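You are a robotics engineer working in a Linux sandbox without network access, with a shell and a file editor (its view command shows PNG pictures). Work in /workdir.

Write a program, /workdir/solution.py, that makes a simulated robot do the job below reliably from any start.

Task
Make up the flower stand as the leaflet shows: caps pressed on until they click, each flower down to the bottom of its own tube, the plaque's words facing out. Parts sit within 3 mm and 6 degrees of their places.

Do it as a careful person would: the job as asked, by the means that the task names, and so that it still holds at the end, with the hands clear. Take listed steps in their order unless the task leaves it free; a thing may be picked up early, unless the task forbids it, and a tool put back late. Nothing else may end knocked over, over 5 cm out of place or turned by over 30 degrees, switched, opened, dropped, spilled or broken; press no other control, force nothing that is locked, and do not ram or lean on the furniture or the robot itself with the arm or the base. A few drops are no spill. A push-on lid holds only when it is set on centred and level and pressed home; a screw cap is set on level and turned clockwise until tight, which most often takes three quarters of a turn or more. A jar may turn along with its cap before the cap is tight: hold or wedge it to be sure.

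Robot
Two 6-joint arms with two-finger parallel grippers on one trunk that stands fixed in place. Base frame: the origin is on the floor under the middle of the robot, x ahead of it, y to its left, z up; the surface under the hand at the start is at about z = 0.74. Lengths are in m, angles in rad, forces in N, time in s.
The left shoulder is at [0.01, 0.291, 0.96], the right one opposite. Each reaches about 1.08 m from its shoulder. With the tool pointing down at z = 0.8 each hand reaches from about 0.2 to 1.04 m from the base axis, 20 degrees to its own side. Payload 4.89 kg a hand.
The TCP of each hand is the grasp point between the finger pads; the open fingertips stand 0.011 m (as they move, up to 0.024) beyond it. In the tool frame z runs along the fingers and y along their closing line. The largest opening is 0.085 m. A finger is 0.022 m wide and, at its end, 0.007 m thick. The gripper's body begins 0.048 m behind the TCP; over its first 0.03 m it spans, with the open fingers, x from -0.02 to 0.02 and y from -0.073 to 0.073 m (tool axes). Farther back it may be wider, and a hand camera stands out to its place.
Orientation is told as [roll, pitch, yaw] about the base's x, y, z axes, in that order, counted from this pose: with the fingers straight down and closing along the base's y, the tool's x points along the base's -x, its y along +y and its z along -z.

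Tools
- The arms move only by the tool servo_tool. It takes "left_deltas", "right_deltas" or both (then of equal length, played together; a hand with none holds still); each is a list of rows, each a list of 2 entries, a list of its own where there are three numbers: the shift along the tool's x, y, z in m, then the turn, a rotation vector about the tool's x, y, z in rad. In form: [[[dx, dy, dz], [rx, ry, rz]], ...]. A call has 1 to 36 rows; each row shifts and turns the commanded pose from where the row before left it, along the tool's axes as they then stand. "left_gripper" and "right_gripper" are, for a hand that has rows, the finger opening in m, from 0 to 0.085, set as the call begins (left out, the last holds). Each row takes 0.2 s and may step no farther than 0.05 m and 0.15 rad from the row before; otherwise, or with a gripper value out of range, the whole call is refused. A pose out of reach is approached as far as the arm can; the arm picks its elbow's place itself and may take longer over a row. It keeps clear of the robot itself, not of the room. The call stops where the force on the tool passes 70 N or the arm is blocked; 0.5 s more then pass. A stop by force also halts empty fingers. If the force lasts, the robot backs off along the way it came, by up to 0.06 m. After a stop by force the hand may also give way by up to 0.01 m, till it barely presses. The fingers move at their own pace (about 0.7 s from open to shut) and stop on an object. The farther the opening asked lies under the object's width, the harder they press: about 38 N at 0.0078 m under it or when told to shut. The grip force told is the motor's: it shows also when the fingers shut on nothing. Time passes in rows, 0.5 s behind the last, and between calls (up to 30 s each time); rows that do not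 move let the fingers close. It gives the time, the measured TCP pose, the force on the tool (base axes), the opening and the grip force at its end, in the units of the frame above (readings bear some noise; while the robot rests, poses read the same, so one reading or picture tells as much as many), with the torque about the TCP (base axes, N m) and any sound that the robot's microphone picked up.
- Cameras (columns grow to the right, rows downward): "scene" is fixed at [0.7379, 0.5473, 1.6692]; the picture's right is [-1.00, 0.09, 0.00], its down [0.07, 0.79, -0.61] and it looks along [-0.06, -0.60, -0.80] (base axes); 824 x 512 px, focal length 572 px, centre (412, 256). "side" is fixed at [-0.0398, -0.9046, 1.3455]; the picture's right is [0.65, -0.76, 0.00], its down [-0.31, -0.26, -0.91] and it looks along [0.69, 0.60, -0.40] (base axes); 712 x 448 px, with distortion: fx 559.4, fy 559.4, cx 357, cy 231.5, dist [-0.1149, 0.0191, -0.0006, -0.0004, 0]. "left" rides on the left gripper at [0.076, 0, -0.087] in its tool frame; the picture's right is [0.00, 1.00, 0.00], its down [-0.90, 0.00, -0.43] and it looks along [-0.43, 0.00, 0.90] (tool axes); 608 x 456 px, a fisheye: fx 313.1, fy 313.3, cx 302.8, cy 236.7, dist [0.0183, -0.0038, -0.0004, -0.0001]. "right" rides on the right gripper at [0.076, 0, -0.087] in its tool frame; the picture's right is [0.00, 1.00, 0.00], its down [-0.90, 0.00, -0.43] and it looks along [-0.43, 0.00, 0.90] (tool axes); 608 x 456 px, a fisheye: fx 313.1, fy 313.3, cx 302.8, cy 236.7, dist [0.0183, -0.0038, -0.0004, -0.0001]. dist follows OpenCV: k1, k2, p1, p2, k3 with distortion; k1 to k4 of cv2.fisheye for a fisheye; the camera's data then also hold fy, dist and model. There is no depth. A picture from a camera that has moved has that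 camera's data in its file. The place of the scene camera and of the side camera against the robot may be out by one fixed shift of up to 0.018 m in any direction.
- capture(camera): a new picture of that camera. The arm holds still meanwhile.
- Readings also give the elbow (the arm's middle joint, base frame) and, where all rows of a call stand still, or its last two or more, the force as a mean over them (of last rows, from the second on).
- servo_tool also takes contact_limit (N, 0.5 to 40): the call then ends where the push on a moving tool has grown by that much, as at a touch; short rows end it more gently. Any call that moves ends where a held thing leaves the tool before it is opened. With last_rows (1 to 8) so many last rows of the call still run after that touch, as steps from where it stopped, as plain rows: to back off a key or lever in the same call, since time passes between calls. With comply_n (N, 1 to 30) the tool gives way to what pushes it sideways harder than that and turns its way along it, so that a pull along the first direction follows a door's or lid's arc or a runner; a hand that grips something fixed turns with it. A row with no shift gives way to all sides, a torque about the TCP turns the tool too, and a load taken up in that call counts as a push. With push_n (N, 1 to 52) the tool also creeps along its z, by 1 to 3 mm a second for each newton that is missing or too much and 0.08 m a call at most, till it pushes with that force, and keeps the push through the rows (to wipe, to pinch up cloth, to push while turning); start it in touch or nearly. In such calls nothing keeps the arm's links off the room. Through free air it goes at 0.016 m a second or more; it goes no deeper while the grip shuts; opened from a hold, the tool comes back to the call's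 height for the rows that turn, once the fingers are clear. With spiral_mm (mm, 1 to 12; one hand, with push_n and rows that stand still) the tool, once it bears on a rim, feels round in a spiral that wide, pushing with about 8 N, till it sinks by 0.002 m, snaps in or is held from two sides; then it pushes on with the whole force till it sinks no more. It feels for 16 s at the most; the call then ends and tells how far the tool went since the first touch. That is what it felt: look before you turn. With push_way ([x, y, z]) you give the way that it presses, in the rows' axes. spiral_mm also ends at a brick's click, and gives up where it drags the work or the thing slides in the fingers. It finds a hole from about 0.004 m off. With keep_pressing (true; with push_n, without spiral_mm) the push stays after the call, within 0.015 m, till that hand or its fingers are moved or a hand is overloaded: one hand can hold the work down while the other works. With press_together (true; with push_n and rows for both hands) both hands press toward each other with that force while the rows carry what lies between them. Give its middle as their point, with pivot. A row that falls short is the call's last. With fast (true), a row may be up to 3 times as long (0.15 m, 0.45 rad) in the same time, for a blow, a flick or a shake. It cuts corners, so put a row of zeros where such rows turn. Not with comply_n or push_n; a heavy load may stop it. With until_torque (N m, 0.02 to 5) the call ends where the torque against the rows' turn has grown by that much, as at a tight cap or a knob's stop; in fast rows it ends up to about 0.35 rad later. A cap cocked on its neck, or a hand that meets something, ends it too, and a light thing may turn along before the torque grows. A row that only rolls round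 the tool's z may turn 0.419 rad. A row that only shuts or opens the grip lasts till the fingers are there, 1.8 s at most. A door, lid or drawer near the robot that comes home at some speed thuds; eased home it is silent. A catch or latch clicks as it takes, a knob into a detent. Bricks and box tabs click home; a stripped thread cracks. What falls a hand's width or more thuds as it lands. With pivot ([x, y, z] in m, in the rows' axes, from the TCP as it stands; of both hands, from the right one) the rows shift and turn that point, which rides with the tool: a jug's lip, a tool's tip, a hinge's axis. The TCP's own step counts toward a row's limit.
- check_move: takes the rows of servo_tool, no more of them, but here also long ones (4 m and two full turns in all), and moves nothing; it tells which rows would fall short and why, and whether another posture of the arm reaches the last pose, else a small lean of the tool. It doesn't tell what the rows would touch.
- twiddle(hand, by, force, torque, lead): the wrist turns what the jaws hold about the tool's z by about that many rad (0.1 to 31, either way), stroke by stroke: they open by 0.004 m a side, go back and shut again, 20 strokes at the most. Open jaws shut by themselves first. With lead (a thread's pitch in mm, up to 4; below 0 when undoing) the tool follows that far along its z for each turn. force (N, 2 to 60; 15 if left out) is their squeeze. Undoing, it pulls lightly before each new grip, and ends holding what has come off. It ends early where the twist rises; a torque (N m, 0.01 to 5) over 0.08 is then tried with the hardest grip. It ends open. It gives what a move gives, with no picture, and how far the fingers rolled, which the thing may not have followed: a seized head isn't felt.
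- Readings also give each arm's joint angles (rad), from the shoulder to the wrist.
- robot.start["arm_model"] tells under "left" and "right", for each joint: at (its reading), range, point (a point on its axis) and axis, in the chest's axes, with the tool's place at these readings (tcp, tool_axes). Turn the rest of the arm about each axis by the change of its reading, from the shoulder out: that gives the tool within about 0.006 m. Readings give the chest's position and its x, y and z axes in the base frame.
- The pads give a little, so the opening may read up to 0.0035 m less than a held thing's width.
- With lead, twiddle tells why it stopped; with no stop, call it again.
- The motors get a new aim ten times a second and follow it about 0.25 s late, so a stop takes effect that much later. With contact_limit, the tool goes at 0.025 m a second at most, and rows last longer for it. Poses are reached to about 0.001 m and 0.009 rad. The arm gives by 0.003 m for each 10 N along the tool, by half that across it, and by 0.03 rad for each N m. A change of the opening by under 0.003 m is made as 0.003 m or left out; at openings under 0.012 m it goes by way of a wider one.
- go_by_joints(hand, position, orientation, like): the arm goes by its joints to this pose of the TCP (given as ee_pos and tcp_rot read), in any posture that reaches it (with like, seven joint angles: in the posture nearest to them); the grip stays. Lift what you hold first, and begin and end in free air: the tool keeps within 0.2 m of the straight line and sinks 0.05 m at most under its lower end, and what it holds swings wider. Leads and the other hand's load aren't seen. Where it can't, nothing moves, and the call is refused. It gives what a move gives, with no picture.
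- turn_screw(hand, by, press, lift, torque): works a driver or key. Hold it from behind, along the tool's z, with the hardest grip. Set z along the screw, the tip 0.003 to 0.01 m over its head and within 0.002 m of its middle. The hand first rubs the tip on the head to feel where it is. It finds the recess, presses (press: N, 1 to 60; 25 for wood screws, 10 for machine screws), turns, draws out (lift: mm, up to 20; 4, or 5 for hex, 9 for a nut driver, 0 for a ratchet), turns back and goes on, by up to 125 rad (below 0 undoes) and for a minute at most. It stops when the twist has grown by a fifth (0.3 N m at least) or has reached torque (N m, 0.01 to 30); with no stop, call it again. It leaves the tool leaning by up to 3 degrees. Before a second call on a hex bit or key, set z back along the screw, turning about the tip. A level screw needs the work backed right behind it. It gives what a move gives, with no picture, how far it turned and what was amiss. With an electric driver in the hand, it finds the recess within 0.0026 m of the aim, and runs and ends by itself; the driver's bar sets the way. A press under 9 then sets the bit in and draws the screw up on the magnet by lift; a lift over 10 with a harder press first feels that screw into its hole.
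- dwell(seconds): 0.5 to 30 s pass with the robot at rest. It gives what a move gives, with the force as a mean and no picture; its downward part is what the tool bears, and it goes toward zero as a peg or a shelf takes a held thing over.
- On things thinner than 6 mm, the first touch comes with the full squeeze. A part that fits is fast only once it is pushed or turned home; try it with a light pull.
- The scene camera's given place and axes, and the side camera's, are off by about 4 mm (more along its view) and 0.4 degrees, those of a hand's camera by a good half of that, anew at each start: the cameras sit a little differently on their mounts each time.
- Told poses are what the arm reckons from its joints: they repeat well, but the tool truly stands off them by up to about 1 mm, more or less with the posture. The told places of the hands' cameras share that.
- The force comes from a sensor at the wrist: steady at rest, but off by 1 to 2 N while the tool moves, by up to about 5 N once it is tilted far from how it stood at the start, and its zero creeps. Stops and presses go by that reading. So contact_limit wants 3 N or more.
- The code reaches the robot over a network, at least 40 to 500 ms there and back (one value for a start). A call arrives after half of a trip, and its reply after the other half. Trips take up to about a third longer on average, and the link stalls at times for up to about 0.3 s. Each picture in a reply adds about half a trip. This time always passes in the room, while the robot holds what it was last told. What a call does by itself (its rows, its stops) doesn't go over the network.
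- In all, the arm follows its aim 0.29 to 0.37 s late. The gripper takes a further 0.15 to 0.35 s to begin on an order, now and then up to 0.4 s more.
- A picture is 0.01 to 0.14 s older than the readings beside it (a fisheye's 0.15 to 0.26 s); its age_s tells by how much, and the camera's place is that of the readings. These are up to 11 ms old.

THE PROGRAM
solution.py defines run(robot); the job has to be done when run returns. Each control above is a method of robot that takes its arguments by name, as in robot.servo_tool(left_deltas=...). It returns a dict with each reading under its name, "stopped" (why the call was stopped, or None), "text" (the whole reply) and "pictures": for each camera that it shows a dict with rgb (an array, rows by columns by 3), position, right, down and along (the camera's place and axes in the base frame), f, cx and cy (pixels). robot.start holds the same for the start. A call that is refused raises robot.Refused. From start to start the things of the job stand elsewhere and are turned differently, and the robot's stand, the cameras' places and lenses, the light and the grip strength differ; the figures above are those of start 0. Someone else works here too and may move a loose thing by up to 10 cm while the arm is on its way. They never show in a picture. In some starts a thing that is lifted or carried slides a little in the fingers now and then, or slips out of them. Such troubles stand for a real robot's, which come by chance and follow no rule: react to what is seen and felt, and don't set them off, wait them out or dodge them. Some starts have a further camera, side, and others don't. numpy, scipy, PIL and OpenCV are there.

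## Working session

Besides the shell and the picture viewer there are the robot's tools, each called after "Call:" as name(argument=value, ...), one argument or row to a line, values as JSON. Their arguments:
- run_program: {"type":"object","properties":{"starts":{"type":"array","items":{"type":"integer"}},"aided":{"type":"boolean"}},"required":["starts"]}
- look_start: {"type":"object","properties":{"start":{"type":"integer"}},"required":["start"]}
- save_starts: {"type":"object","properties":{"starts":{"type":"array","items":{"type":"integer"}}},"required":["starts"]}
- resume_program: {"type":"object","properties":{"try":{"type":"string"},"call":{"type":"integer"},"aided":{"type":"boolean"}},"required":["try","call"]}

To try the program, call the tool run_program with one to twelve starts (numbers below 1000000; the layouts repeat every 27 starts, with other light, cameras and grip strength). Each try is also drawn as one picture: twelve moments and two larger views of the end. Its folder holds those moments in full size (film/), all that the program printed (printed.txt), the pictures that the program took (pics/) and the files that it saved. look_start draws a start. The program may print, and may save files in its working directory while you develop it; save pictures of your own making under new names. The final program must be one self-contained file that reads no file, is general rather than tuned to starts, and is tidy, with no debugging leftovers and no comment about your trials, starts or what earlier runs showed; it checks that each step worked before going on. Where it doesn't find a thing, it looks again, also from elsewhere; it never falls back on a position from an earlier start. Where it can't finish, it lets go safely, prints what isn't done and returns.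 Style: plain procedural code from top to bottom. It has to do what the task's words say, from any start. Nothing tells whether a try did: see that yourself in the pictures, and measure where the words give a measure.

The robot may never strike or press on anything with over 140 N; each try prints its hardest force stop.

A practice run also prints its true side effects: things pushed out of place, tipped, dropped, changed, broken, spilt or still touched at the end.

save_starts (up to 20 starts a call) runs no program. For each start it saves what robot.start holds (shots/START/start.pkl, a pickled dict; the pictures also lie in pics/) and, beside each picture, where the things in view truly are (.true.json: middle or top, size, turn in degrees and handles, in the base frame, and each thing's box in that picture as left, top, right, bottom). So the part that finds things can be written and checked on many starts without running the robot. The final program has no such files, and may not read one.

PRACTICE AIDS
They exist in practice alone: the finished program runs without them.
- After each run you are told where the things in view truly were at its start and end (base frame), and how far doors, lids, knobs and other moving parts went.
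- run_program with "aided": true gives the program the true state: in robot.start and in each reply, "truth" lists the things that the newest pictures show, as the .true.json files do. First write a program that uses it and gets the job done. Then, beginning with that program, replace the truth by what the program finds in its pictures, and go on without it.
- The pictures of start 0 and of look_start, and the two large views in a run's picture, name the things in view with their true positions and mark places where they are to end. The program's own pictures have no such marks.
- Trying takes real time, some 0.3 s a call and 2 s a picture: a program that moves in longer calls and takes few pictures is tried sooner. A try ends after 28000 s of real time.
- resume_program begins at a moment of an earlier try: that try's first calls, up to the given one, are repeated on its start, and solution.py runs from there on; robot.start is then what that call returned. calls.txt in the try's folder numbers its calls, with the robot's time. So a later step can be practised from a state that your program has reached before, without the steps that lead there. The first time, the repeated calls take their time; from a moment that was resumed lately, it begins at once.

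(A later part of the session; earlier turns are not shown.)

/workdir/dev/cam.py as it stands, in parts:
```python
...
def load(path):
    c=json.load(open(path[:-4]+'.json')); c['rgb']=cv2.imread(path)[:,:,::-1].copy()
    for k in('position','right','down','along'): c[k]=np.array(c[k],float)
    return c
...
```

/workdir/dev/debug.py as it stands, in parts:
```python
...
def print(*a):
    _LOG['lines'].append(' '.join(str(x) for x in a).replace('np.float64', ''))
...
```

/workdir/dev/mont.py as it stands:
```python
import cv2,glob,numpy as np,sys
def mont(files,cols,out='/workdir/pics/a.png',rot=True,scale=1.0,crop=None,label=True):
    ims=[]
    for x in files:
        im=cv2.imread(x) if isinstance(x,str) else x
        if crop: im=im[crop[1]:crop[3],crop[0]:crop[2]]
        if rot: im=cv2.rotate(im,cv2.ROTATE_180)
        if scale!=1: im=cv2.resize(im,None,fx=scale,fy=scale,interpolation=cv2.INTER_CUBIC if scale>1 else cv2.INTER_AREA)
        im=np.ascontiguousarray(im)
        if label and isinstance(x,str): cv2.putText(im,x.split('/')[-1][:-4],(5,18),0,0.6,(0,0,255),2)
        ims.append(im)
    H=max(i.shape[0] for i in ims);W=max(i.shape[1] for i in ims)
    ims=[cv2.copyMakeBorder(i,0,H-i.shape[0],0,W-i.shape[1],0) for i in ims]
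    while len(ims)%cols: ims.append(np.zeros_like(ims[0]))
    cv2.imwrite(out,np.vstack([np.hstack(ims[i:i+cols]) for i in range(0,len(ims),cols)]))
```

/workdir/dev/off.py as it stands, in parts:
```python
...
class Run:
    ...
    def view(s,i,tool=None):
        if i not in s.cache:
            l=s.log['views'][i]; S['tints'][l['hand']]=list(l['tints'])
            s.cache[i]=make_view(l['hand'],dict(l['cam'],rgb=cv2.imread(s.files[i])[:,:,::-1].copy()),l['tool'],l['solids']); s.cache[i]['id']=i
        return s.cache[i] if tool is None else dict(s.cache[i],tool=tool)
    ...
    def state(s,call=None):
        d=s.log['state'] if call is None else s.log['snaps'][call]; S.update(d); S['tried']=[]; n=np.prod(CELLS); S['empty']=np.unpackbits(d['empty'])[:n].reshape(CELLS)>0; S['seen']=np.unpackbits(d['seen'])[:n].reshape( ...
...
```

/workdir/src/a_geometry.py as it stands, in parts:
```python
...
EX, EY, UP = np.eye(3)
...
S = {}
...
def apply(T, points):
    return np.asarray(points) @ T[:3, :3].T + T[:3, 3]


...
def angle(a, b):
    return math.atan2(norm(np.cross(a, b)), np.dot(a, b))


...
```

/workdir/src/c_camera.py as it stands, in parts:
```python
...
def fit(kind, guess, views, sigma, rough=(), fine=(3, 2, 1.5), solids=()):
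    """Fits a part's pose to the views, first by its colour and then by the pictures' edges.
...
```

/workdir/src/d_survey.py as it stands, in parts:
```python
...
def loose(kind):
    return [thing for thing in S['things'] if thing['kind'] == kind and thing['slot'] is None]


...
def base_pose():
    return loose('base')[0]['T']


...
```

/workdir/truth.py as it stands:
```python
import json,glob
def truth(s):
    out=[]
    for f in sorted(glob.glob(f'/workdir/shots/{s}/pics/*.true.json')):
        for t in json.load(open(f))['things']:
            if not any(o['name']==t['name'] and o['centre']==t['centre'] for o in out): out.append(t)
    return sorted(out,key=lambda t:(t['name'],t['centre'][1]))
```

```bash
cd /workdir; sed -n 1,330p src/h_handle.py
```

```text
# ------------------------------------------------------------------ picking up and putting down

def inspect(hand, thing, pick):
    """Looks at a thing from three places over the pick pose and fits its pose anew."""
    kind, views = thing['kind'], []
    for sideways in ((0.06, 0.04), (-0.06, -0.04), (0.0,)):
        poses = [raised(hand, shift(*way * distance + pick[:3, 1] * y) @ pick, 0.0)
                 for way in (UP, -pick[:3, 2]) for distance in (0.07, 0.1, 0.14) for y in sideways]
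        T = next((T for T in poses if ease(hand, T) > 0 and min(room_gap(hand, T), room_to_grip(T)) > 0.012), None)
        if T is not None:
            travel(hand, T)
            open_wide(hand)
            views.append(look(hand))
    if not views:
        raise Trouble('no room to look at the %s' % kind)
    others = solids_of([other for other in S['things'] if other is not thing])
    rough = () if kind in ('plaque', 'tube') else (10, 5)
    T, support = fit(kind, thing['T'], views, freedom(kind, 0.002, 0.03), rough, (4, 2.5, 1.5), others)
    print('  look', kind, round(support, 2), (np.array(apart(T, thing['T'])) * 1000).round(1))
    if support < 0.4 or apart(T, thing['T'])[0] > 0.02:
        raise Trouble('the %s is not where it was seen' % kind)
    thing['T'] = facing_front(T, S['views'] + views) if kind == 'plaque' else level_frame(kind, T)
    for view in views:
        carve(view, 0.18)


def grip_is_right(hand, kind, width):
    """Whether the fingers have come to rest on a part of this width."""
    over = opening(hand) - pinch(kind, width)
    if kind in FLOWERS:
        return -0.0025 < over < 0.002 and reading(hand, 'gripper_force') > 2
    return -0.004 < over < (0.016 if kind == 'cap' else 0.003) and opening(hand) > 0.001


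def still_held(hand):
    held = S['held'][hand]
    return bool(held) and grip_is_right(hand, held['kind'], held['width'])


def squared(kind, in_hand):
    """A part's pose in the tool's frame once the pads have turned and centred it between them."""
    closing = in_hand[1, :3]
    face = unit(closing * (1, 1, 0)) if SHAPES[kind]['barrel'] else np.round(closing)
    spot = apply(inv(in_hand), (0, 0, 0.015))
    spot = spot * UP if SHAPES[kind]['barrel'] else spot - face * (spot @ face)
    in_hand = shift(*apply(in_hand, spot) * (1, 0, 1)) @ swing(in_hand[:3, :3] @ face, EY) @ placed(in_hand, np.zeros(3)) @ shift(*-spot)
    return frame(in_hand[:3, 3], in_hand[:3, 2], EY) if SHAPES[kind]['barrel'] else in_hand


def close_on(hand, kind, width):
    """Closes the fingers on a part; tells whether they have it."""
    if kind not in FLOWERS:
        set_grip(hand, 0.0)
        return grip_is_right(hand, kind, width)
    for stage in STEM_GRIP:
        if reading(hand, 'gripper_force') > 3 and opening(hand) > 0.0065:
            return False
        set_grip(hand, stage)
    play({hand: [S['aim'][hand]] * 2})
    return grip_is_right(hand, kind, width)


def still_there(hand, thing):
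    """Whether one more picture shows a thing at its listed place."""
    kind, view = thing['kind'], look(hand)
    others = solids_of([other for other in S['things'] if other is not thing])
    shown = len(find_edges(view, SHAPES[kind], thing['T'], 3, False, others))
    support = fit(kind, thing['T'], [view], freedom(kind, 0.001, 0.01), (), (6, 4, 2.5), others)[1]
    print('  there', shown, round(support, 2))
    return shown < 20 or support > (0.55 if kind == 'rail' else 0.3)


def reach_for(hand, thing, plan):
    """Brings the open fingers round a thing and closes them. Tells whether they have it; if not, they draw back."""
    kind, pick, way = thing['kind'], plan['pick'], plan['way']
    print('  plan', hand, round(plan['cost'], 2), pick[:3, 3].round(3), round(np.degrees(angle(pick[:3, 2], -UP))), round(plan['opening'], 3), way.round(1))
    before = shift(*0.04 * way) @ pick
    if kind in FLOWERS:
        set_grip(hand, 0.0)  # from shut, the fingers go to small openings most exactly
    set_grip(hand, plan['opening'])
    travel(hand, before)
    settle(hand, before, np.zeros(3), 0.0008)
    if feel(hand, ((pick - measured(hand))[:3, 3] @ way) * way, 5, 0.005):
        play({hand: [shift(*0.001 * way) @ S['aim'][hand]]})
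    if (measured(hand) - pick)[:3, 3] @ way < 0.004 and still_there(hand, thing):
        taken = close_on(hand, kind, plan['width'])
        print('  grip', round(opening(hand) * 1000, 1), reading(hand, 'gripper_force'))
        if taken:
            return True
        set_grip(hand, plan['opening'])
    straight(hand, before)
    return False


def lift(hand):
    """Lifts what was just taken: straight up, unless the leaflet or the arm's reach is in the way. Tells whether it came free."""
    path = steps(S['aim'][hand], shift(z=0.05) @ S['aim'][hand], 0.005)
    swept = np.vstack([apply(P, box_points(boxes, 0.01)) for T in path[2:] for P, boxes in robot_solids(hand, T)])
    if ease(hand, path[-1]) < -0.1 or any(box_distance(apply(inv(T), swept), boxes).min() < 0.002 for T, boxes in solids_of(loose('leaflet'))):
        path = climb_out(hand, path[0])
        print('  climb', len(path))
    return not play({hand: path}, contact_limit=10)


def pick_up(thing, plan, slot):
    """Looks at a thing closely, takes it and lifts it. Gives the hand."""
    kind, hand = thing['kind'], plan['hand']
    park(OTHER[hand])
    for _ in range(3):
        S['tried'].append((hand, plan['pick']))
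        inspect(hand, thing, plan['pick'])
        plan = plan_move(thing, slot, [hand]) or plan_move(thing, None, [hand])
        if not plan:
            raise Trouble('no way to take hold of the %s' % kind)
        if reach_for(hand, thing, plan):
            break
    else:
        raise Trouble('the %s is not in the fingers' % kind)
    in_hand = squared(kind, inv(measured(hand)) @ thing['T'])
    S['held'][hand] = dict(kind=kind, in_hand=in_hand, as_taken=in_hand, width=plan['width'])
    drop_from_list(thing)
    gather_obstacles()
    if not lift(hand):
        let_go(hand)
        raise Trouble('the %s does not come free' % kind)
    if not still_held(hand):
        raise Trouble('the %s has left the fingers' % kind)
    return hand


def holder():
    return next((hand for hand in HANDS if S['held'][hand]), None)


def part_pose(hand):
    return measured(hand) @ S['held'][hand]['in_hand']


def let_go(hand):
    """Opens the fingers a little and draws the hand back."""
    width = S['held'][hand]['width']
    S['held'][hand] = None
    set_grip(hand, min(WIDE, width + 0.012))
    straight(hand, S['aim'][hand] @ shift(z=-0.045), 0.012)


def put_down(hand):
    """Lays the held part down on a free piece of the table."""
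    kind = S['held'][hand]['kind']
    put = plan_put(hand, None)
    if put is None:
        raise Trouble('no place to put the %s down' % kind)
    print('  put down', put[:3, 3].round(3), round(np.degrees(angle(put[:3, 2], -UP))))
    travel(hand, shift(z=0.03) @ put)
    feel(hand, -0.03 * UP, 3)
    T = part_pose(hand)
    let_go(hand)
    if kind == 'cap':
        T = shift(*T[:2, 3], TABLE + 0.007)
    account_for(kind, T)
    gather_obstacles()


def distance_from(thing, T, boxes):
    return box_distance(apply(inv(T) @ thing['T'], SHAPES[thing['kind']]['skin']), boxes).min()


def make_room(T, boxes, reach, spare):
    """Sets aside the nearest loose part within reach of the posed boxes, but none of the kind spare. Tells whether it did."""
    things = [thing for kind in PARTS if kind not in ('tube', 'plaque', spare) for thing in loose(kind)]
    for thing in sorted(things, key=lambda thing: distance_from(thing, T, boxes)):
        plan = plan_move(thing, None) if distance_from(thing, T, boxes) < reach else None
        if plan:
            print('  aside', thing['kind'])
            put_down(pick_up(thing, plan, None))
            return True
    return False


def set_out():
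    """Lays down anew, in the open, the caps and flowers that would be hard to get at once the stand is in the way."""
    for slot, (kind, _, _) in enumerate(SLOTS):
        for thing in loose(kind) if kind in FLOWERS or (kind == 'cap' and SLOTS[slot + 1][0] != 'cap') else ():
            listed = S['things']
            S['things'] = listed + [dict(kind=SLOTS[k][0], T=seat(k), slot=k) for k in range(slot)]
            later = plan_move(thing, None)
            S['things'] = listed
            now = None if later and later['cost'] < 0.5 else plan_move(thing, None)
            if now and (not later or later['cost'] > now['cost'] + 0.4):
                print('  early', kind, round(now['cost'], 2), later and round(later['cost'], 2))
                put_down(pick_up(thing, now, None))


def best_plan(kind, slot):
    """The loose part of a kind that is best taken next, with its plan; one that lies on the stand comes first."""
    plans = [(thing, plan) for thing in loose(kind) if (plan := plan_move(thing, slot))]
    return min(plans, key=lambda item: item[1]['cost'] - 9 * (distance_from(item[0], base_pose(), ENVELOPE) < 0.004), default=None)


def fetch(slot):
    """Takes a part for the slot in a hold that lets it go in. What is in the way, or lies badly, is laid down anew first."""
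    kind, relaid = SLOTS[slot][0], False
    for _ in range(7):
        if not loose(kind):
            raise Trouble('no loose %s was found' % kind)
        if make_room(base_pose(), ENVELOPE, 0.004, kind):
            continue
        goal, choice = slot, best_plan(kind, slot)
        if not choice:
            if relaid and make_room(base_pose(), ENVELOPE, 0.07, kind):
                continue
            goal, choice = None, best_plan(kind, None)
        if not choice:
            if any(make_room(thing['T'], SHAPES[kind]['boxes'], 0.06, kind) for thing in loose(kind)):
                continue
            raise Trouble('no way to take hold of the %s' % kind)
        doubtful = kind == 'cap' and choice[0]['T'][2, 3] > TABLE + 0.011
        hand = pick_up(*choice, goal)
        if not doubtful and plan_put(hand, slot) is not None:
            return hand
        put_down(hand)
        relaid = True
    raise Trouble('no hold was found that lets the %s go in' % kind)


# ------------------------------------------------------------------ measuring a part over its place

def mate_of(slot):
    """The fitted part that the part for this slot goes into, unless that is the base."""
    kind, place = SLOTS[slot][:2]
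    wanted = {'tube': 'rail', 'cap': 'tube', **dict.fromkeys(FLOWERS, 'cap')}.get(kind)
    return next((in_slot(k) for k, entry in enumerate(SLOTS) if entry[0] == wanted and entry[1][0] in (place[0], 0)), None)


def leading_end(kind):
    """The middle of the end that goes in first, in the frame of the part as it is to stand."""
    return SHAPES[kind]['boxes'][:, 0, 2].min() * UP


def nearest_alike(kind, goal, T):
    """Of the poses that look like goal, the one nearest to T."""
    if SHAPES[kind]['barrel']:
        return placed(swing(T[:3, 2], goal[:3, 2]) @ T, goal[:3, 3])
    return min((goal @ F for F in SHAPES[kind]['alike']), key=lambda G: apart(G, T)[1])


def standing(leave_out=None):
    return solids_of([thing for thing in S['things'] if thing['kind'] != 'base' and thing is not leave_out])


def views_on_base(part):
    """A picture from each hand, with its pose set right by what it shows of the base; none if the base has gone."""
    views, seen = [look(hand) for hand in HANDS], []
    for view in views:
        seen.append(fit('base', base_pose(), [view], [0.0015] * 3 + [0.002, 0.002, 0.01], (), (6, 3, 2, 1.5), standing() + part))
    print('  base', [(round(s, 2), (np.array(apart(T, base_pose())) * 1000).round(1).tolist()) for T, s in seen])
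    best, support = max(seen, key=lambda item: item[1])
    if support < 0.5:
        return []
    if apart(best, base_pose())[0] > 0.002 or apart(best, base_pose())[1] > 0.008:
        shift_stand(frame(np.r_[best[:2, 3], base_pose()[2, 3]], UP, best[:3, 1]))
    return [dict(view, tool=base_pose() @ inv(T) @ view['tool']) if support > 0.4 else view for view, (T, support) in zip(views, seen)]


def watch(hand, target, level, solids):
    """Brings a hand's camera to where it sees a place past the solids, looking as nearly along level as it can."""
    level = unit(level * (1, 1, 0))
    spots = target + 0.012 * np.array([UP, 2 * UP, UP + np.cross(level, UP), UP - np.cross(level, UP), 0.3 * UP])

    def rate(eye):
        sight = eye - target
        return (3 * norm(sight) + 1.5 * (1 - abs(unit(sight) @ level)) ** 2
                + hidden(eye, spots + 0.028 * unit(sight), solids).mean())

    path = viewpoint(hand, target, rate, (0.18, 0.22, 0.27, 0.33))
    if path is None:
        print('  no watcher')
    else:
        move(hand, path)
        if room_to_grip(path[-1]) > 0.012 and arms_gap(hand, path[-1]) > 0.04:
            open_wide(hand)


def bloom_offset(kind, T, views):
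    """How much higher than in the pose T the pictures show a flower's head; None if they do not show it."""
    head = SHAPES[kind]['boxes'][2]
    points = box_points(head[None], 0.004, False)
    points = apply(T, points[norm((points - head.mean(0)) / (head[1] - head[0])) < 0.52])
    views = [view for view in views if shows(view, 'usable', points).mean() > 0.8]
    heights = np.arange(-0.03, 0.12, 0.002)
    shares = sum(shows(view, kind, points + heights[:, None, None] * UP).mean(1) for view in views)
    if not views or shares.max() < 0.3 * len(views):
        return None
    print('  bloom', len(views), round(shares.max() / len(views), 2), round(1000 * heights[shares > 0.9 * shares.max()].mean(), 1))
    return heights[shares > 0.9 * shares.max()].mean()


def fit_in_hand(hand, views):
    """Fits the held part's pose to the views. The pads leave it free only to slide and to pivot between them."""
    held, tool = S['held'][hand], measured(hand)
    kind, closing = held['kind'], np.abs(held['in_hand'][1, :3]) > 0.7
    sigma = np.r_[np.where(closing, 0.001, 0.003), np.where(closing, 0.05, 0.008)]
    sigma[5] = 1e-6 if SHAPES[kind]['barrel'] else sigma[5]
    rough = () if kind in ('plaque', 'tube') else (14, 7)

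    def fitted(in_hand):
        return fit(kind, tool @ in_hand, views, sigma, rough, (5, 3, 2, 1.5), standing())

    guess = tool @ held['in_hand']
    T, support = fitted(held['as_taken'])
    if kind == 'rail':
        spans, enough = (np.arange(-0.104, 0.11, 0.008), (0,), (0, -0.1, 0.1)), 0.72
    else:
        spans, enough = ((0, -0.006, 0.006), (0, 0.006, 0.012), (0, -0.1, 0.1, -0.2, 0.2)), 0.62
    slides = [shift(z=z + 0.015) @ turn(y=pivot) @ shift(x, 0, -0.015) for x, z, pivot in itertools.product(*spans)]
    for others, lead in (([np.eye(4)], 0.03), (slides, 0.08)):
        other, more = max((fitted(D @ held['in_hand']) for D in others), key=lambda item: item[1])
        if more > support + lead:
            T, support = other, more
        if support > enough:
            break
    print('  measure', round(support, 2), (inv(guess) @ T)[:3, 3].round(4) * 1000, rotvec(inv(guess) @ T).round(4) * 1000)
    if support < 0.3:
        raise Trouble('the %s does not show in the fingers' % kind)
    held['in_hand'] = inv(tool) @ T


def measure(hand, slot):
```

```bash
cd /workdir; sed -n 331,620p src/h_handle.py; cat dev/debug.py; cat dev/off.py; cat dev/t_stock.py; cat dev/build.sh
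```

```text
    """Looks with both cameras at the held part over its place. Updates how it sits in the hand; gives its goal."""
    kind, mate = SLOTS[slot][0], mate_of(slot)
    if not still_held(hand):
        raise Trouble('the %s has left the fingers' % kind)
    part = [(part_pose(hand), SHAPES[kind]['boxes'])]
    views = views_on_base(part)
    if not views:
        raise Trouble('the base is not where it was')
    goal = seat(slot)
    if mate:
        guess = nearest_alike(mate['kind'], seat(mate['slot']), mate['T'])
        mate['T'], s = fit(mate['kind'], guess, views, freedom(mate['kind'], 0.001, 0.01), (), (4, 2.5, 1.5), standing(mate) + part)
        mouth = apply(mate['T'], (0, 0, SHAPES[mate['kind']]['boxes'][0, 1, 2]))
        if kind == 'tube':
            mouth = apply(nearest_alike('rail', mate['T'], base_pose()), (SLOTS[slot][1][0], 0, 0))
        print('  mate', round(s, 2), ((mouth - goal[:3, 3]) * 1000).round(1).tolist()[:2])
        goal = placed(goal, np.r_[mouth[:2], goal[2, 3]])
    if kind != 'cap' or opening(hand) > 0.028:  # a squashed cap has not its own outline
        fit_in_hand(hand, views)
    return nearest_alike(kind, goal, part_pose(hand))


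# ------------------------------------------------------------------ fitting a part into its place

def corner_first(hand, goal, across):
    """Starts the plaque into its slot: a corner dips in and slides to the slot's side and end; the rest follows."""
    in_hand = S['held'][hand]['in_hand']
    side = -np.sign(goal[:3, 1] @ (S['aim'][OTHER[hand]] - goal)[:3, 3])
    corner = np.array([-0.035, 0.0015 * side, -0.026])

    def pose(x, y, z, tip, lean):
        place = corner + np.array([x, side * y, z]) / 1000 + (0, across, HOLE_DEPTH)
        return goal @ shift(*place) @ turn(x=-side * lean) @ turn(y=-tip) @ shift(*-corner) @ inv(in_hand)

    settle(hand, pose(4, -1.4, 4, 0.09, 0.2), apply(in_hand, corner), 0.0004)
    feel(hand, -0.007 * UP, 3, 0.003)
    z = np.clip(1000 * (apply(inv(goal) @ part_pose(hand), corner)[2] - corner[2] - HOLE_DEPTH) + 0.4, -1, 0)
    play({hand: [pose(4, y, z - 2, 0.09, 0.2) for y in (-1.4, -0.4, 0.6, 1.6, 2.6, 2.6)]
          + [pose(4, 2.6, z - 2 - 2.5 * share, 0.09, 0.2 - 0.2 * share) for share in np.r_[1:7, 6] / 6]
          + [pose(x, 0, z - 4.5, 0.09, 0) for x in (4, 2, 0, -1.8, -1.8)]
          + [pose(-1.8, 0, z - 4.5, tip, 0) for tip in (0.07, 0.05, 0.03, 0.015, 0, 0)] + [pose(0, 0, z - 5, 0, 0)]})


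def lower(hand, goal, floor):
    """Lowers the held part until it bears or is at the height floor over its goal; tells whether it is in."""
    kind = S['held'][hand]['kind']
    well_in = 0.015 if kind in FLOWERS else 0.005 if kind == 'cap' else 0.008
    for step in range(3):
        touched = feel(hand, (goal[2, 3] + floor - part_pose(hand)[2, 3]) * UP, 7 if kind == 'plaque' or step else 4, 0.003)
        left = part_pose(hand)[2, 3] - goal[2, 3]
        print('  lower', touched, round(left * 1000, 1), reading(hand, 'force'), round(opening(hand) * 1000, 1))
        if not touched or S['clicked'] or left < (well_in if step or kind in ('cap', *FLOWERS) else 0.003):
            return True
        if kind in ('post', 'rail', 'tube') and well_in < left < 0.03 and step < 2:
            play({hand: [S['aim'][hand]]}, push_n=6, spiral_mm=2, push_way=(-S['aim'][hand][2, :3]).tolist())
            print('  spiral', (S['reading']['stopped'] or '')[30:70])
        elif step or kind in FLOWERS:
            break
    return False


def hover(hand, T):
    """Takes the held part to a pose just over its place, minding a touch."""
    lifted = at_height(T, max(T[2, 3], S['aim'][hand][2, 3]))
    straight(hand, lifted, 0.01)
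    if feel(hand, (T - lifted)[:3, 3], 5, 0.005):
        play({hand: [shift(z=0.004) @ S['aim'][hand]] * 2})


def insert(hand, slot):
    """Brings the held part over its place and lowers it in."""
    held = S['held'][hand]
    kind, _, depth = SLOTS[slot]
    put = plan_put(hand, slot)
    if put is None:
        raise Trouble('the %s cannot go in as it is held' % kind)
    short = shortfall(kind, inv(held['in_hand']))
    print('  put', round(np.degrees(angle(put[:3, 2], -UP))), round(short * 1000))
    travel(hand, shift(z=depth + 0.022 - short) @ put)
    mouth = seat(slot)[:3, 3] + leading_end(kind) + depth * UP
    watch(OTHER[hand], mouth, S['aim'][hand][:3, 1], robot_solids(hand, S['aim'][hand])[:1] + standing())
    goal = measure(hand, slot)
    hover(hand, shift(z=depth + 0.005) @ goal @ inv(held['in_hand']))
    ring = [(0.0008 * math.cos(a), 0.0008 * math.sin(a)) for a in np.arange(5) * 0.8 * np.pi]
    for k, (dx, dy) in enumerate([(0, 0), (0, 0)] + ring):
        goal = measure(hand, slot)
        above = shift(dx, dy, depth + 0.004) @ goal @ inv(held['in_hand'])
        S['begun'] = True
        if kind == 'plaque':
            corner_first(hand, goal, (0, -0.0012, 0.0012)[k % 3])
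        else:
            spots = goal[:3, 3] + leading_end(kind) + {'tube': [0 * UP, 0.06 * UP], 'rail': np.outer(MORTISES, goal[:3, 0])}.get(kind, 0 * UP)
            settle(hand, above, apply(held['in_hand'] @ inv(goal), spots), 0.0006 if kind in ('rail', *FLOWERS) else 0.0003)
        if lower(hand, goal, shortfall(kind, inv(held['in_hand'])) if kind in FLOWERS else -0.003):
            return
        play({hand: [shift(z=0.002) @ S['aim'][hand]] * 2})
        if feel(hand, max(0.001, above[2, 3] + 0.001 - S['aim'][hand][2, 3]) * UP, 6, 0.005):
            return  # it sticks in its hole, so it is pressed home rather than pulled out
    raise Trouble('the %s does not go in' % kind)


def press_on(kind, T):
    """Presses on top of a part with shut fingertips; on a cap harder each time, until it clicks."""
    forces = (25, 40, 52) if kind == 'cap' else (3,) if kind in FLOWERS else (12,)
    for x in (-0.121, 0.121) if kind == 'rail' else (0.0,):
        spot = apply(T, (x, 0, 0)) + (SHAPES[kind]['boxes'][:, 1, 2].max() + fingertip(0.0) + 0.015) * UP
        poses = np.array([placed(turn(z=k * np.pi / 2) @ base_pose() @ DOWNWARD, spot) for k in ((0, 2) if kind == 'rail' else range(4))])
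        ways = {hand: clearest(hand, ranked(hand, poses, 0.1), [0.0], 0.03) for hand in HANDS}
        hand = min(HANDS, key=lambda hand: ways[hand][0] + 3 * norm(S['aim'][hand][:3, 3] - spot))
        above = ways[hand][1]
        if above is None:
            return
        travel(hand, above)
        set_grip(hand, 0.0)
        settle(hand, above, np.zeros(3), 0.0008)
        for force in forces:
            if force > 40:
                play({hand: [S['aim'][hand]] * 10}, push_n=force)
                S['aim'][hand] = at_height(above, measured(hand)[2, 3])
            elif not feel(hand, (above[2, 3] - 0.045 - S['aim'][hand][2, 3]) * UP, force, 0.003):
                break
            print('  press', force, S['clicked'], round(1000 * (measured(hand)[2, 3] - above[2, 3]), 1))
            if S['clicked']:
                break
        straight(hand, above)


def find_at_seat(thing, slot):
    """Looks with both cameras for a part in its slot or a little over it. Gives its pose, or None."""
    kind, views = thing['kind'], views_on_base([])
    if not views:
        return None
    if kind in FLOWERS:
        offset = bloom_offset(kind, seat(slot), views)
        return None if offset is None else shift(z=offset * (offset > 0.008)) @ seat(slot)
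    fits = [fit(kind, shift(z=z) @ seat(slot), views, freedom(kind, 0.002, 0.03), (), (4, 2, 1.5), standing(thing)) for z in (0, 0.006, 0.012)]
    T, support = max(fits, key=lambda item: item[1] + 0.1 * (item is fits[0]))
    print('  seated', [round(s, 2) for _, s in fits], ((T - seat(slot))[:3, 3] * 1000).round(1), round(np.degrees(angle(T[:3, 2], UP)), 1))
    return T if support > (0.45 if kind == 'tube' else 0.58) else None


def lying_at(slot):
    """The loose parts of the slot's kind that are listed upright in it, or just over it."""
    kind, goal = SLOTS[slot][0], seat(slot)
    return [thing for thing in loose(kind) if norm((thing['T'] - goal)[:2, 3]) < 0.01 and abs(thing['T'][2, 2]) > 0.9
            and abs(thing['T'][2, 3] - goal[2, 3]) < 0.02]


def seated(slot, in_view):
    """Whether a part sits in its slot. One that stands proud, or a cap that has not clicked, is pressed home first."""
    kind = SLOTS[slot][0]
    thing = in_slot(slot) or next(iter(lying_at(slot)), None) or account_for(kind, seat(slot))
    fast = S['clicked'] or kind != 'cap'
    for k in range(4):
        gather_obstacles()
        top = apply(thing['T'], SHAPES[kind]['boxes'][-1].mean(0))
        for hand in HANDS if k or not in_view else ():
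            watch(hand, top, (turn(z=0.8 * SIDE[hand] + 0.4 * k) @ base_pose())[:3, 1], standing(thing))
        T = find_at_seat(thing, slot)
        if T is not None:
            thing['T'] = T
            distance, tilt = apart(T, nearest_alike(kind, seat(slot), T))
            gather_obstacles()
            if distance < 0.0028 and T[2, 3] < seat(slot)[2, 3] + 0.0022 and tilt < 0.09 and fast:
                thing['slot'] = slot
                break
            press_on(kind, T)
            fast = True
    S['begun'] = False
    return thing['slot'] == slot


def fill(slot):
    """Fits a part into a slot, fetching it unless a hand holds it already."""
    kind = SLOTS[slot][0]
    S['clicked'] = False
    if not holder() and lying_at(slot) and seated(slot, False):
        return
    hand = holder() or fetch(slot)
    insert(hand, slot)
    if kind == 'cap' and not S['clicked']:
        feel(hand, -0.016 * UP, 25, 0.002)
        print('  press', S['clicked'], reading(hand, 'force'))
    if kind in FLOWERS and (bloom_offset(kind, part_pose(hand), [look(OTHER[hand])]) or 0.0) > 0.015:
        raise Trouble('the %s has slid in the fingers' % kind)
    let_go(hand)
    if not seated(slot, True):
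        raise Trouble('the %s does not sit in its place' % kind)


# ------------------------------------------------------------------ the job

def back_off(hand):
    """Lifts a hand clear of whatever it was at. A part that sticks, or a cap that has clicked, is left where it is."""
    held = S['held'][hand]
    if held and still_held(hand) and not S['clicked']:
        if room_gap(hand, S['aim'][hand]) > 0.01:
            return
        play({hand: [shift(z=0.002) @ measured(hand)] * 2})
        if not feel(hand, (0.11 if held['kind'] in ('tube', *FLOWERS) else 0.04) * UP, 8, 0.005):
            return
    if held:
        S['held'][hand] = None
        set_grip(hand, min(WIDE, max(held['width'], opening(hand)) + 0.012))
    if S['things'] and (held or room_gap(hand, S['aim'][hand]) < 0.01):
        play({hand: [measured(hand) @ shift(z=-0.003)] * 2})
        feel(hand, -0.04 * S['aim'][hand][:3, 2], 10, 0.005)


def recover(slot, attempt):
    """Gets ready for another attempt: with the part kept in hand if that is likely to help, else from a new look at the table."""
    for hand in HANDS:
        back_off(hand)
    kind, hand = SLOTS[slot][0], holder()
    if hand and attempt % 3 and S['held'][hand]['kind'] == kind and (not S['begun'] or kind in ('tube', 'plaque')):
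        park(hand)
        find_base_again(OTHER[hand])
    elif hand:
        S['begun'] = False
        put_down(hand)
        survey()
    elif not (S['begun'] and seated(slot, False)):
        survey()


def work_on(slot):
    """Tries until the slot is filled; tells whether it is."""
    S['tried'] = []
    for attempt in range(7):
        try:
            if attempt or not loose('base'):
                recover(slot, attempt)
            if slot in (0, 2) and attempt < 4 and not holder():
                set_out()
            if not in_slot(slot):
                fill(slot)
            if SLOTS[slot][0] == 'tube' and SLOTS[slot + 1][0] == 'cap':
                seated(mate_of(slot)['slot'], False)  # the tubes may have drawn the rail up
            S['clicked'] = False
            return True
        except Trouble as trouble:
            print('TROUBLE', trouble)
    return False


def clear_hands():
    """Lays down what is still held and takes both hands to their resting places."""
    for hand in sorted(HANDS, key=lambda hand: not S['held'][hand]):
        try:
            if S['held'][hand]:
                back_off(hand)
            if S['held'][hand]:
                put_down(hand)
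        except Trouble:
            drop_gently(hand)
        try:
            park(hand)
        except Trouble as trouble:
            print('Not done: parking, as', trouble)


def drop_gently(hand):
    """Lowers what a hand holds until it bears on something, and lets go there."""
    try:
        feel(hand, (TABLE - measured(hand)[2, 3]) * UP, 3, 0.005)
        if S['held'][hand]:
            let_go(hand)
    except Trouble as trouble:
        print('Not done: letting go, as', trouble)


def prepare(robot):
    S.update(robot=robot, reading=robot.start, things=[], calibrated=False, begun=False, clicked=False, held=dict.fromkeys(HANDS),
             tints={hand: [] for hand in HANDS}, offsets={hand: [] for hand in HANDS}, mount={hand: np.eye(4) for hand in HANDS})
    S['aim'] = {hand: measured(hand) for hand in HANDS}


def run(robot):
    prepare(robot)
    for slot, (kind, _, _) in enumerate(SLOTS):
        if not work_on(slot):
            if kind not in FLOWERS:
                break
            clear_hands()
    if S['things']:
        clear_hands()
    left = [kind for slot, (kind, _, _) in enumerate(SLOTS) if not in_slot(slot)]
    print('Not done: ' + ', '.join(left) if left else 'The flower stand is made up.')


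# ---- development only
import pickle, traceback, copy, builtins, glob as _glob, time as _time
_LOG = dict(views=[], fits=[], lines=[], snaps={}, calls=0)
_make_view, _fit, _run, _print, _fill, _prepare = make_view, fit, run, builtins.print, fill, prepare
_RESUME = None
def print(*a):
    _LOG['lines'].append(' '.join(str(x) for x in a).replace('np.float64', ''))
def make_view(hand, picture, tool, solids):
    v = _make_view(hand, picture, tool, solids); v['id'] = len(_LOG['views'])
    _LOG['views'].append(dict(hand=hand, cam={k: x for k, x in picture.items() if k != 'rgb'}, tool=tool, solids=solids, tints=copy.deepcopy(S['tints'][hand][:12]), line=len(_LOG['lines'])))
    return v
def fit(kind, guess, views, sigma, rough=(), fine=(3, 2, 1.5), solids=()):
    T, s = _fit(kind, guess, views, sigma, rough, fine, solids)
    _LOG['fits'].append(dict(kind=kind, guess=guess, T=T, support=s, views=[(v['id'], v['tool']) for v in views], sigma=sigma, rough=rough, fine=fine, solids=solids, mount=dict(S['mount']), line=len(_LOG['lines'])))
    return T, s
def _snap():
    d = {k: v for k, v in S.items() if k not in ('robot', 'obstacles', 'votes', 'empty', 'seen', 'reading', 'views', 'dbg')}
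    d = copy.deepcopy(d); d['reading'] = {k: v for k, v in S['reading'].items() if k != 'pictures'}
    d['empty'] = np.packbits(S['empty']); d['seen'] = np.packbits(S['seen'] > 1)
    return d
def fill(slot, *a):
    n = _LOG['calls']; _LOG['snaps'][n] = _snap()
    print('FILL', slot, SLOTS[slot][0], 'call', n, 't', round(S['reading']['time']))
    return _fill(slot, *a)
class _Counted:
    def __init__(s, robot): s.r = robot; s.start = robot.start; s.Refused = robot.Refused
    def __getattr__(s, name):
        def call(**k):
            _LOG['calls'] += 1
            r = getattr(s.r, name)(**k)
            if name == 'servo_tool':
                _LOG.setdefault('moves', []).append(dict(call=_LOG['calls'], line=len(_LOG['lines']), rows={h: len(k.get(h + '_deltas', [])) for h in HANDS}, opts={a: b for a, b in k.items() if 'deltas' not in a}, aim=dict(S['aim']), r={a: b for a, b in r.items() if a != 'pictures'}))
            return r
        return call
def prepare(robot):
    if not _RESUME:
        return _prepare(robot)
    d = pickle.load(open(_glob.glob('/workdir/runs/' + _RESUME[0] + '*/log.pkl')[0], 'rb'))['snaps'][_RESUME[1]]
    S.update(d); n = np.prod(CELLS); _LOG['calls'] = _RESUME[1]
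    S.update(robot=robot, views=[], empty=np.unpackbits(d['empty'])[:n].reshape(CELLS) > 0, seen=np.unpackbits(d['seen'])[:n].reshape(CELLS) * 2, votes={c: np.zeros(CELLS, np.uint8) for c in VOTED})
    gather_obstacles()
def run(robot):
    try:
        _run(_Counted(robot))
    except Exception:
        print('CRASH', traceback.format_exc()[-900:])
    _LOG['state'] = _snap() if 'empty' in S else None
    pickle.dump(_LOG, open('log.pkl', 'wb'))
    open('log.txt', 'w').write('\n'.join('%d %s' % x for x in enumerate(_LOG['lines'])) + '\n')
    _print('placed', sum(t['slot'] is not None for t in S['things']), 'cpu', round(_time.process_time()), 'MB', __import__('resource').getrusage(0).ru_maxrss // 1024, '|', ' | '.join(l[:200] for l in _LOG['lines'] if l.startswith(('TROUBLE', 'CRASH', 'Not ', 'no click')))[:700])
import sys,glob,pickle,time,json; sys.path.insert(0,'/workdir'); sys.path.insert(0,'/workdir/dev')
for _f in sorted(glob.glob('/workdir/src/*.py')): exec(compile(open(_f).read(),_f,'exec'),globals())
from truth import truth
from mont import mont
np.set_printoptions(suppress=True,precision=2,linewidth=200)
def told(c):
    return frame(c['position'],c['along'],c['down'])
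def reset():
    S.clear(); S['mount']={h:np.eye(4) for h in HANDS}; S['tints']={h:[] for h in HANDS}
def logviews(run):
    reset(); LOG,tr=pickle.load(open(run+'/log.pkl','rb'))
    f=[x for x in sorted(glob.glob(run+'/pics/*.png')) if '/000' not in x]; V=[]
    off={h:np.mean([l['tcp'][:3,3]-(told(l['cam'])@inv(MOUNT))[:3,3] for l in LOG if l['hand']==h],0) for h in HANDS}
    for l,x in zip(LOG,f):
        l['cam']['rgb']=cv2.imread(x)[:,:,::-1].copy(); T=shift(*off[l['hand']])@told(l['cam'])@inv(MOUNT)
        v=make_view(l['hand'],l['cam'],T,[(T,hand_boxes(0.085)[:-1])]); v['tag']=l['tag']; V.append(v)
    return V
def fileview(x,w=0.085):
    c=json.load(open(x[:-4]+'.json')); c['rgb']=cv2.imread(x)[:,:,::-1].copy(); T=told(c)@inv(MOUNT)
    return make_view('left' if 'left' in x else 'right',c,T,[(T,hand_boxes(w)[:-1])])
PAL={'grey':(170,150,150),'table':(200,200,200),'paper':(255,255,255),'slate':(200,120,60),'warm':(60,180,230),'walnut':(20,50,110),'glass':(200,255,150),'rubber':(0,160,0),'stem':(0,255,0),'rose':(0,100,255),'daisy':(255,0,200),'gerbera':(120,0,255),'carnation':(0,220,180)}
def labels(v):
    im=np.zeros_like(v['rgb']); im[colour_mask(v,'usable')>0]=(90,90,90)
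    for n,c in PAL.items(): im[colour_mask(v,n)>0]=c
    return im
def bgr(v): return np.ascontiguousarray(v['rgb'][:,:,::-1])
def overlay(v,items,zoom=3,size=160,centre=None,solids=()):
    im=cv2.resize((255*(bgr(v)/255.)**0.75).astype(np.uint8),None,fx=zoom,fy=zoom,interpolation=cv2.INTER_CUBIC)
    for kind,T in items:
        r=find_edges(v,SHAPES[kind],T,1.5,False,solids)
        if not len(r): continue
        for p,ok in zip(project(v,r[:,:3]),np.abs(r[:,6])<r[:,7]): cv2.circle(im,tuple(((p+.5)*zoom-.5).round().astype(int).tolist()),1,(0,255,255) if ok else (0,0,255),-1)
    if size is None: return im
    c=project(v,np.array(items[0][1][:3,3] if centre is None else centre,float))*zoom
    return cv2.getRectSubPix(im,(int(size*zoom),int(size*zoom)),tuple(map(float,c)))
class Run:
    def __init__(s,run):
        s.run=glob.glob('/workdir/runs/'+run+'*')[0]; s.log=pickle.load(open(s.run+'/log.pkl','rb')); s.cache={}
        s.files=sorted([x for x in glob.glob(s.run+'/pics/*.png') if not x.split('/')[-1].startswith('000_')],key=lambda x:int(x.split('/')[-1].split('_')[0])); reset(); S['mount']=s.log['state']['mount']
    def view(s,i,tool=None):
        if i not in s.cache:
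            l=s.log['views'][i]; S['tints'][l['hand']]=list(l['tints'])
            s.cache[i]=make_view(l['hand'],dict(l['cam'],rgb=cv2.imread(s.files[i])[:,:,::-1].copy()),l['tool'],l['solids']); s.cache[i]['id']=i
        return s.cache[i] if tool is None else dict(s.cache[i],tool=tool)
    def fits(s,line,kind=None): return [f for f in s.log['fits'] if f['line']==line and kind in(None,f['kind'])]
    def views(s,f): S['mount']=dict(f['mount']); return [s.view(*a) for a in f['views']]
    def show(s,f,zoom=2,size=240,key='T',centre=None):
        return [overlay(v,[(f['kind'],f[key])],zoom,size,centre,f['solids']) for v in s.views(f)]
    def state(s,call=None):
        d=s.log['state'] if call is None else s.log['snaps'][call]; S.update(d); S['tried']=[]; n=np.prod(CELLS); S['empty']=np.unpackbits(d['empty'])[:n].reshape(CELLS)>0; S['seen']=np.unpackbits(d['seen'])[:n].reshape(CELLS)*2; gather_obstacles()
def moves(R,a,b):
    for m in R.log['moves']:
        if a<=m['line']<=b:
            S['reading']=m['r']
            for h in HANDS:
                if m['rows'][h]:
                    M=measured(h); D=inv(m['aim'][h])@M
                    print(m['call'],'L%d'%m['line'],h[0],m['rows'][h],M[:3,3].round(4)*1e3,'miss',((M-m['aim'][h])[:3,3]*1e3).round(1),(rotvec(D)*1e3).round(),'F',reading(h,'force'),'w%.1f'%(opening(h)*1e3),m['opts'] or '',(m['r']['stopped'] or '')[:150])
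exec(open('/workdir/dev/off.py').read())
NAME={'rail':'rail','post':'post','plaque':'plaque','tube':'tube','cap':'cap'}
def compare(s):
    out=[]
    for t in truth(s):
        k=t['name'].split()[-1]
        c=[apply(x['T'],(0,0,FLOWERS[k][2]/2 if k in FLOWERS else -.012 if k=='base' else 0)) for x in S['things'] if x['kind']==k]
        e=min([norm(p-t['centre']) for p in c],default=9)*1000
        if e>4.5: out.append('%s %.0f'%(k,e))
    return out
if __name__=='__main__':
  for run in sys.argv[1:]:
    s=int(run.split('start')[1])%27; V=logviews('runs/'+run); S.update(things=[],done=[]); t=time.time()
    take_stock(V); calibrate(V,base_pose()); S['dbg']=[]; t=time.time(); take_stock(V)
    print(run,compare(s),'%.0fs'%(time.time()-t),' '.join('%s%s:%.2f*%.2f'%(k[:4],'~'*a,sc,su) for k,a,sc,su,T in S['dbg'] if a))
# sh dev/build.sh [final | RUN CALL]
cd /workdir; cat src/*.py > solution.py
[ "$1" = final ] || cat dev/debug.py >> solution.py
[ -n "$2" ] && echo "_RESUME = ('$1', $2)" >> solution.py
python -m pyflakes solution.py 2>/dev/null; python -c "import solution" ; rm -rf __pycache__
```

```bash
cd /workdir; cat dev/truth.py; python - <<'E'
import json,glob
f=sorted(glob.glob('shots/0/**/*.true.json',recursive=True))[0]
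print(f); d=json.load(open(f)); 
print(json.dumps(d)[:3000])
E
```

```text
shots/0/pics/000_left.true.json
{"time_s": 0.0, "things": [{"name": "slate stand base", "centre": [0.731, -0.155, 0.752], "size": [0.32, 0.084, 0.024], "yaw": -90.0, "tilt": 0, "foot_top_z": [0.74, 0.764], "box": [64, 247, 251, 308]}, {"name": "stand post", "centre": [0.855, -0.09, 0.78], "size": [0.018, 0.048, 0.081], "yaw": -75.0, "tilt": 0, "foot_top_z": [0.74, 0.821], "box": [183, 325, 212, 373]}, {"name": "stand post", "centre": [0.663, 0.185, 0.78], "size": [0.018, 0.048, 0.081], "yaw": -109.0, "tilt": 0, "foot_top_z": [0.74, 0.821], "box": [361, 223, 397, 275]}, {"name": "top rail", "centre": [0.537, -0.114, 0.746], "size": [0.31, 0.048, 0.012], "yaw": -86.0, "tilt": 0, "foot_top_z": [0.74, 0.752], "box": [60, 116, 268, 185]}, {"name": "water tube", "centre": [0.843, 0.27, 0.805], "size": [0.025, 0.025, 0.115], "yaw": -90.0, "tilt": 0, "foot_top_z": [0.748, 0.863], "box": [401, 339, 430, 388]}, {"name": "short rose", "centre": [0.853, -0.656, 0.752], "size": [0.047, 0.045, 0.184], "yaw": -93.0, "tilt": 83, "foot_top_z": [0.715, 0.79], "box": [-25, 274, 15, 334]}, {"name": "water tube", "centre": [0.843, 0.21, 0.805], "size": [0.025, 0.025, 0.115], "yaw": -90.0, "tilt": 0, "foot_top_z": [0.748, 0.863], "box": [369, 339, 401, 391]}, {"name": "short daisy", "centre": [0.651, -0.535, 0.764], "size": [0.054, 0.05, 0.196], "yaw": -14.0, "tilt": 90, "foot_top_z": [0.733, 0.794], "box": [-42, 207, 19, 248]}, {"name": "water tube", "centre": [0.843, 0.15, 0.805], "size": [0.025, 0.025, 0.115], "yaw": -90.0, "tilt": 0, "foot_top_z": [0.748, 0.863], "box": [332, 341, 359, 393]}, {"name": "short gerbera", "centre": [0.913, -0.165, 0.756], "size": [0.055, 0.055, 0.159], "yaw": -172.0, "tilt": 81, "foot_top_z":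 [0.706, 0.805], "box": [195, 354, 213, 380]}, {"name": "water tube", "centre": [0.843, 0.09, 0.805], "size": [0.025, 0.025, 0.115], "yaw": -90.0, "tilt": 0, "foot_top_z": [0.748, 0.863], "box": [296, 342, 315, 394]}, {"name": "short carnation", "centre": [0.643, -0.268, 0.754], "size": [0.051, 0.051, 0.219], "yaw": 172.0, "tilt": 84, "foot_top_z": [0.706, 0.802], "box": [36, 203, 135, 257]}, {"name": "gift plaque", "centre": [0.704, -0.414, 0.772], "size": [0.07, 0.003, 0.052], "yaw": -117.0, "tilt": 0, "foot_top_z": [0.746, 0.798], "box": [7, 250, 47, 280]}, {"name": "tube cap", "centre": [0.612, 0.115, 0.747], "size": [0.032, 0.03, 0.014], "yaw": 71.0, "tilt": 0, "foot_top_z": [0.74, 0.754], "box": [313, 188, 336, 214]}, {"name": "tube cap", "centre": [0.628, -0.109, 0.747], "size": [0.032, 0.03, 0.014], "yaw": 3.0, "tilt": 0, "foot_top_z": [0.74, 0.754], "box": [153, 201, 176, 225]}, {"name": "tube cap", "centre": [0.842, 0.014, 0.747], "size": [0.032, 0.03, 0.014], "yaw": 0.0, "tilt": 0, "foot_top_z": [0.74, 0.754], "box": [249, 322, 269, 342]}]}cat: dev/truth.py: No such file or directory
```

```bash
cd /workdir; cat > /tmp/lf.py <<'E'
exec(open('/workdir/dev/off.py').read())
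for run in ['036_start0','036_start13','036_start5','036_start9','036_start17','036_start25','035_start3','035_start4','035_start6','035_start7']:
    R=Run(run); R.state()
    base=base_pose()
    L=loose('leaflet')[0]['T']
    # views of first survey
    n=[i for i,v in enumerate(R.log['views']) if i<18]
    V=[R.view(i) for i in n]
    S['mount']=R.log['state']['mount']
    near=[v for v in V]
    T,s=fit('leaflet',L,near,[0.005]*3+[0.05]*3,(),(6,4,3,2,1.5),())
    foot=apply(T,(0,0,-0.157))
    print(run,'old foot',(apply(L,(0,0,-0.157))*1e3).round(1),'new',(foot*1e3).round(1),'s',round(s,2),'x',(T[:3,0]*1000).round(0),'slope',round(angle(T[:3,2],UP),3))
E
python /tmp/lf.py
```

```text
036_start0 old foot [ 924.1 -150.2  750. ] new [ 927.2 -148.1  746.8] s 0.8 x [  -28. -1000.    -0.] slope 0.518
036_start13 old foot [879.5  19.5 749.7] new [881.2  19.  745.6] s 0.9 x [   -4. -1000.    -4.] slope 0.525
036_start5 old foot [979.2 -95.6 746.7] new [976.8 -95.4 746. ] s 0.89 x [  -16. -1000.    -1.] slope 0.521
036_start9 old foot [ 856.5 -177.4  747.4] new [ 852.6 -176.2  745.4] s 0.86 x [ -86. -996.    0.] slope 0.526
036_start17 old foot [876.3 -70.4 738.7] new [874.9 -68.2 745.4] s 0.9 x [ -32. -999.   -3.] slope 0.522
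036_start25 old foot [910.2  -1.8 736.2] new [911.   11.6 744.7] s 0.74 x [ -26. -999.   35.] slope 0.493
035_start3 old foot [832.5 -77.9 746.2] new [832.9 -76.8 746. ] s 0.88 x [   14. -1000.    -2.] slope 0.523
035_start4 old foot [971.3   8.2 745.8] new [971.7   5.9 745.9] s 0.9 x [  41. -999.   -1.] slope 0.52
035_start6 old foot [866.2 -98.1 744.2] new [866.  -97.1 744.7] s 0.88 x [  -30. -1000.    -5.] slope 0.52
035_start7 old foot [813.6  95.9 747.4] new [812.4  97.2 746.7] s 0.91 x [    2. -1000.    -0.] slope 0.521
```

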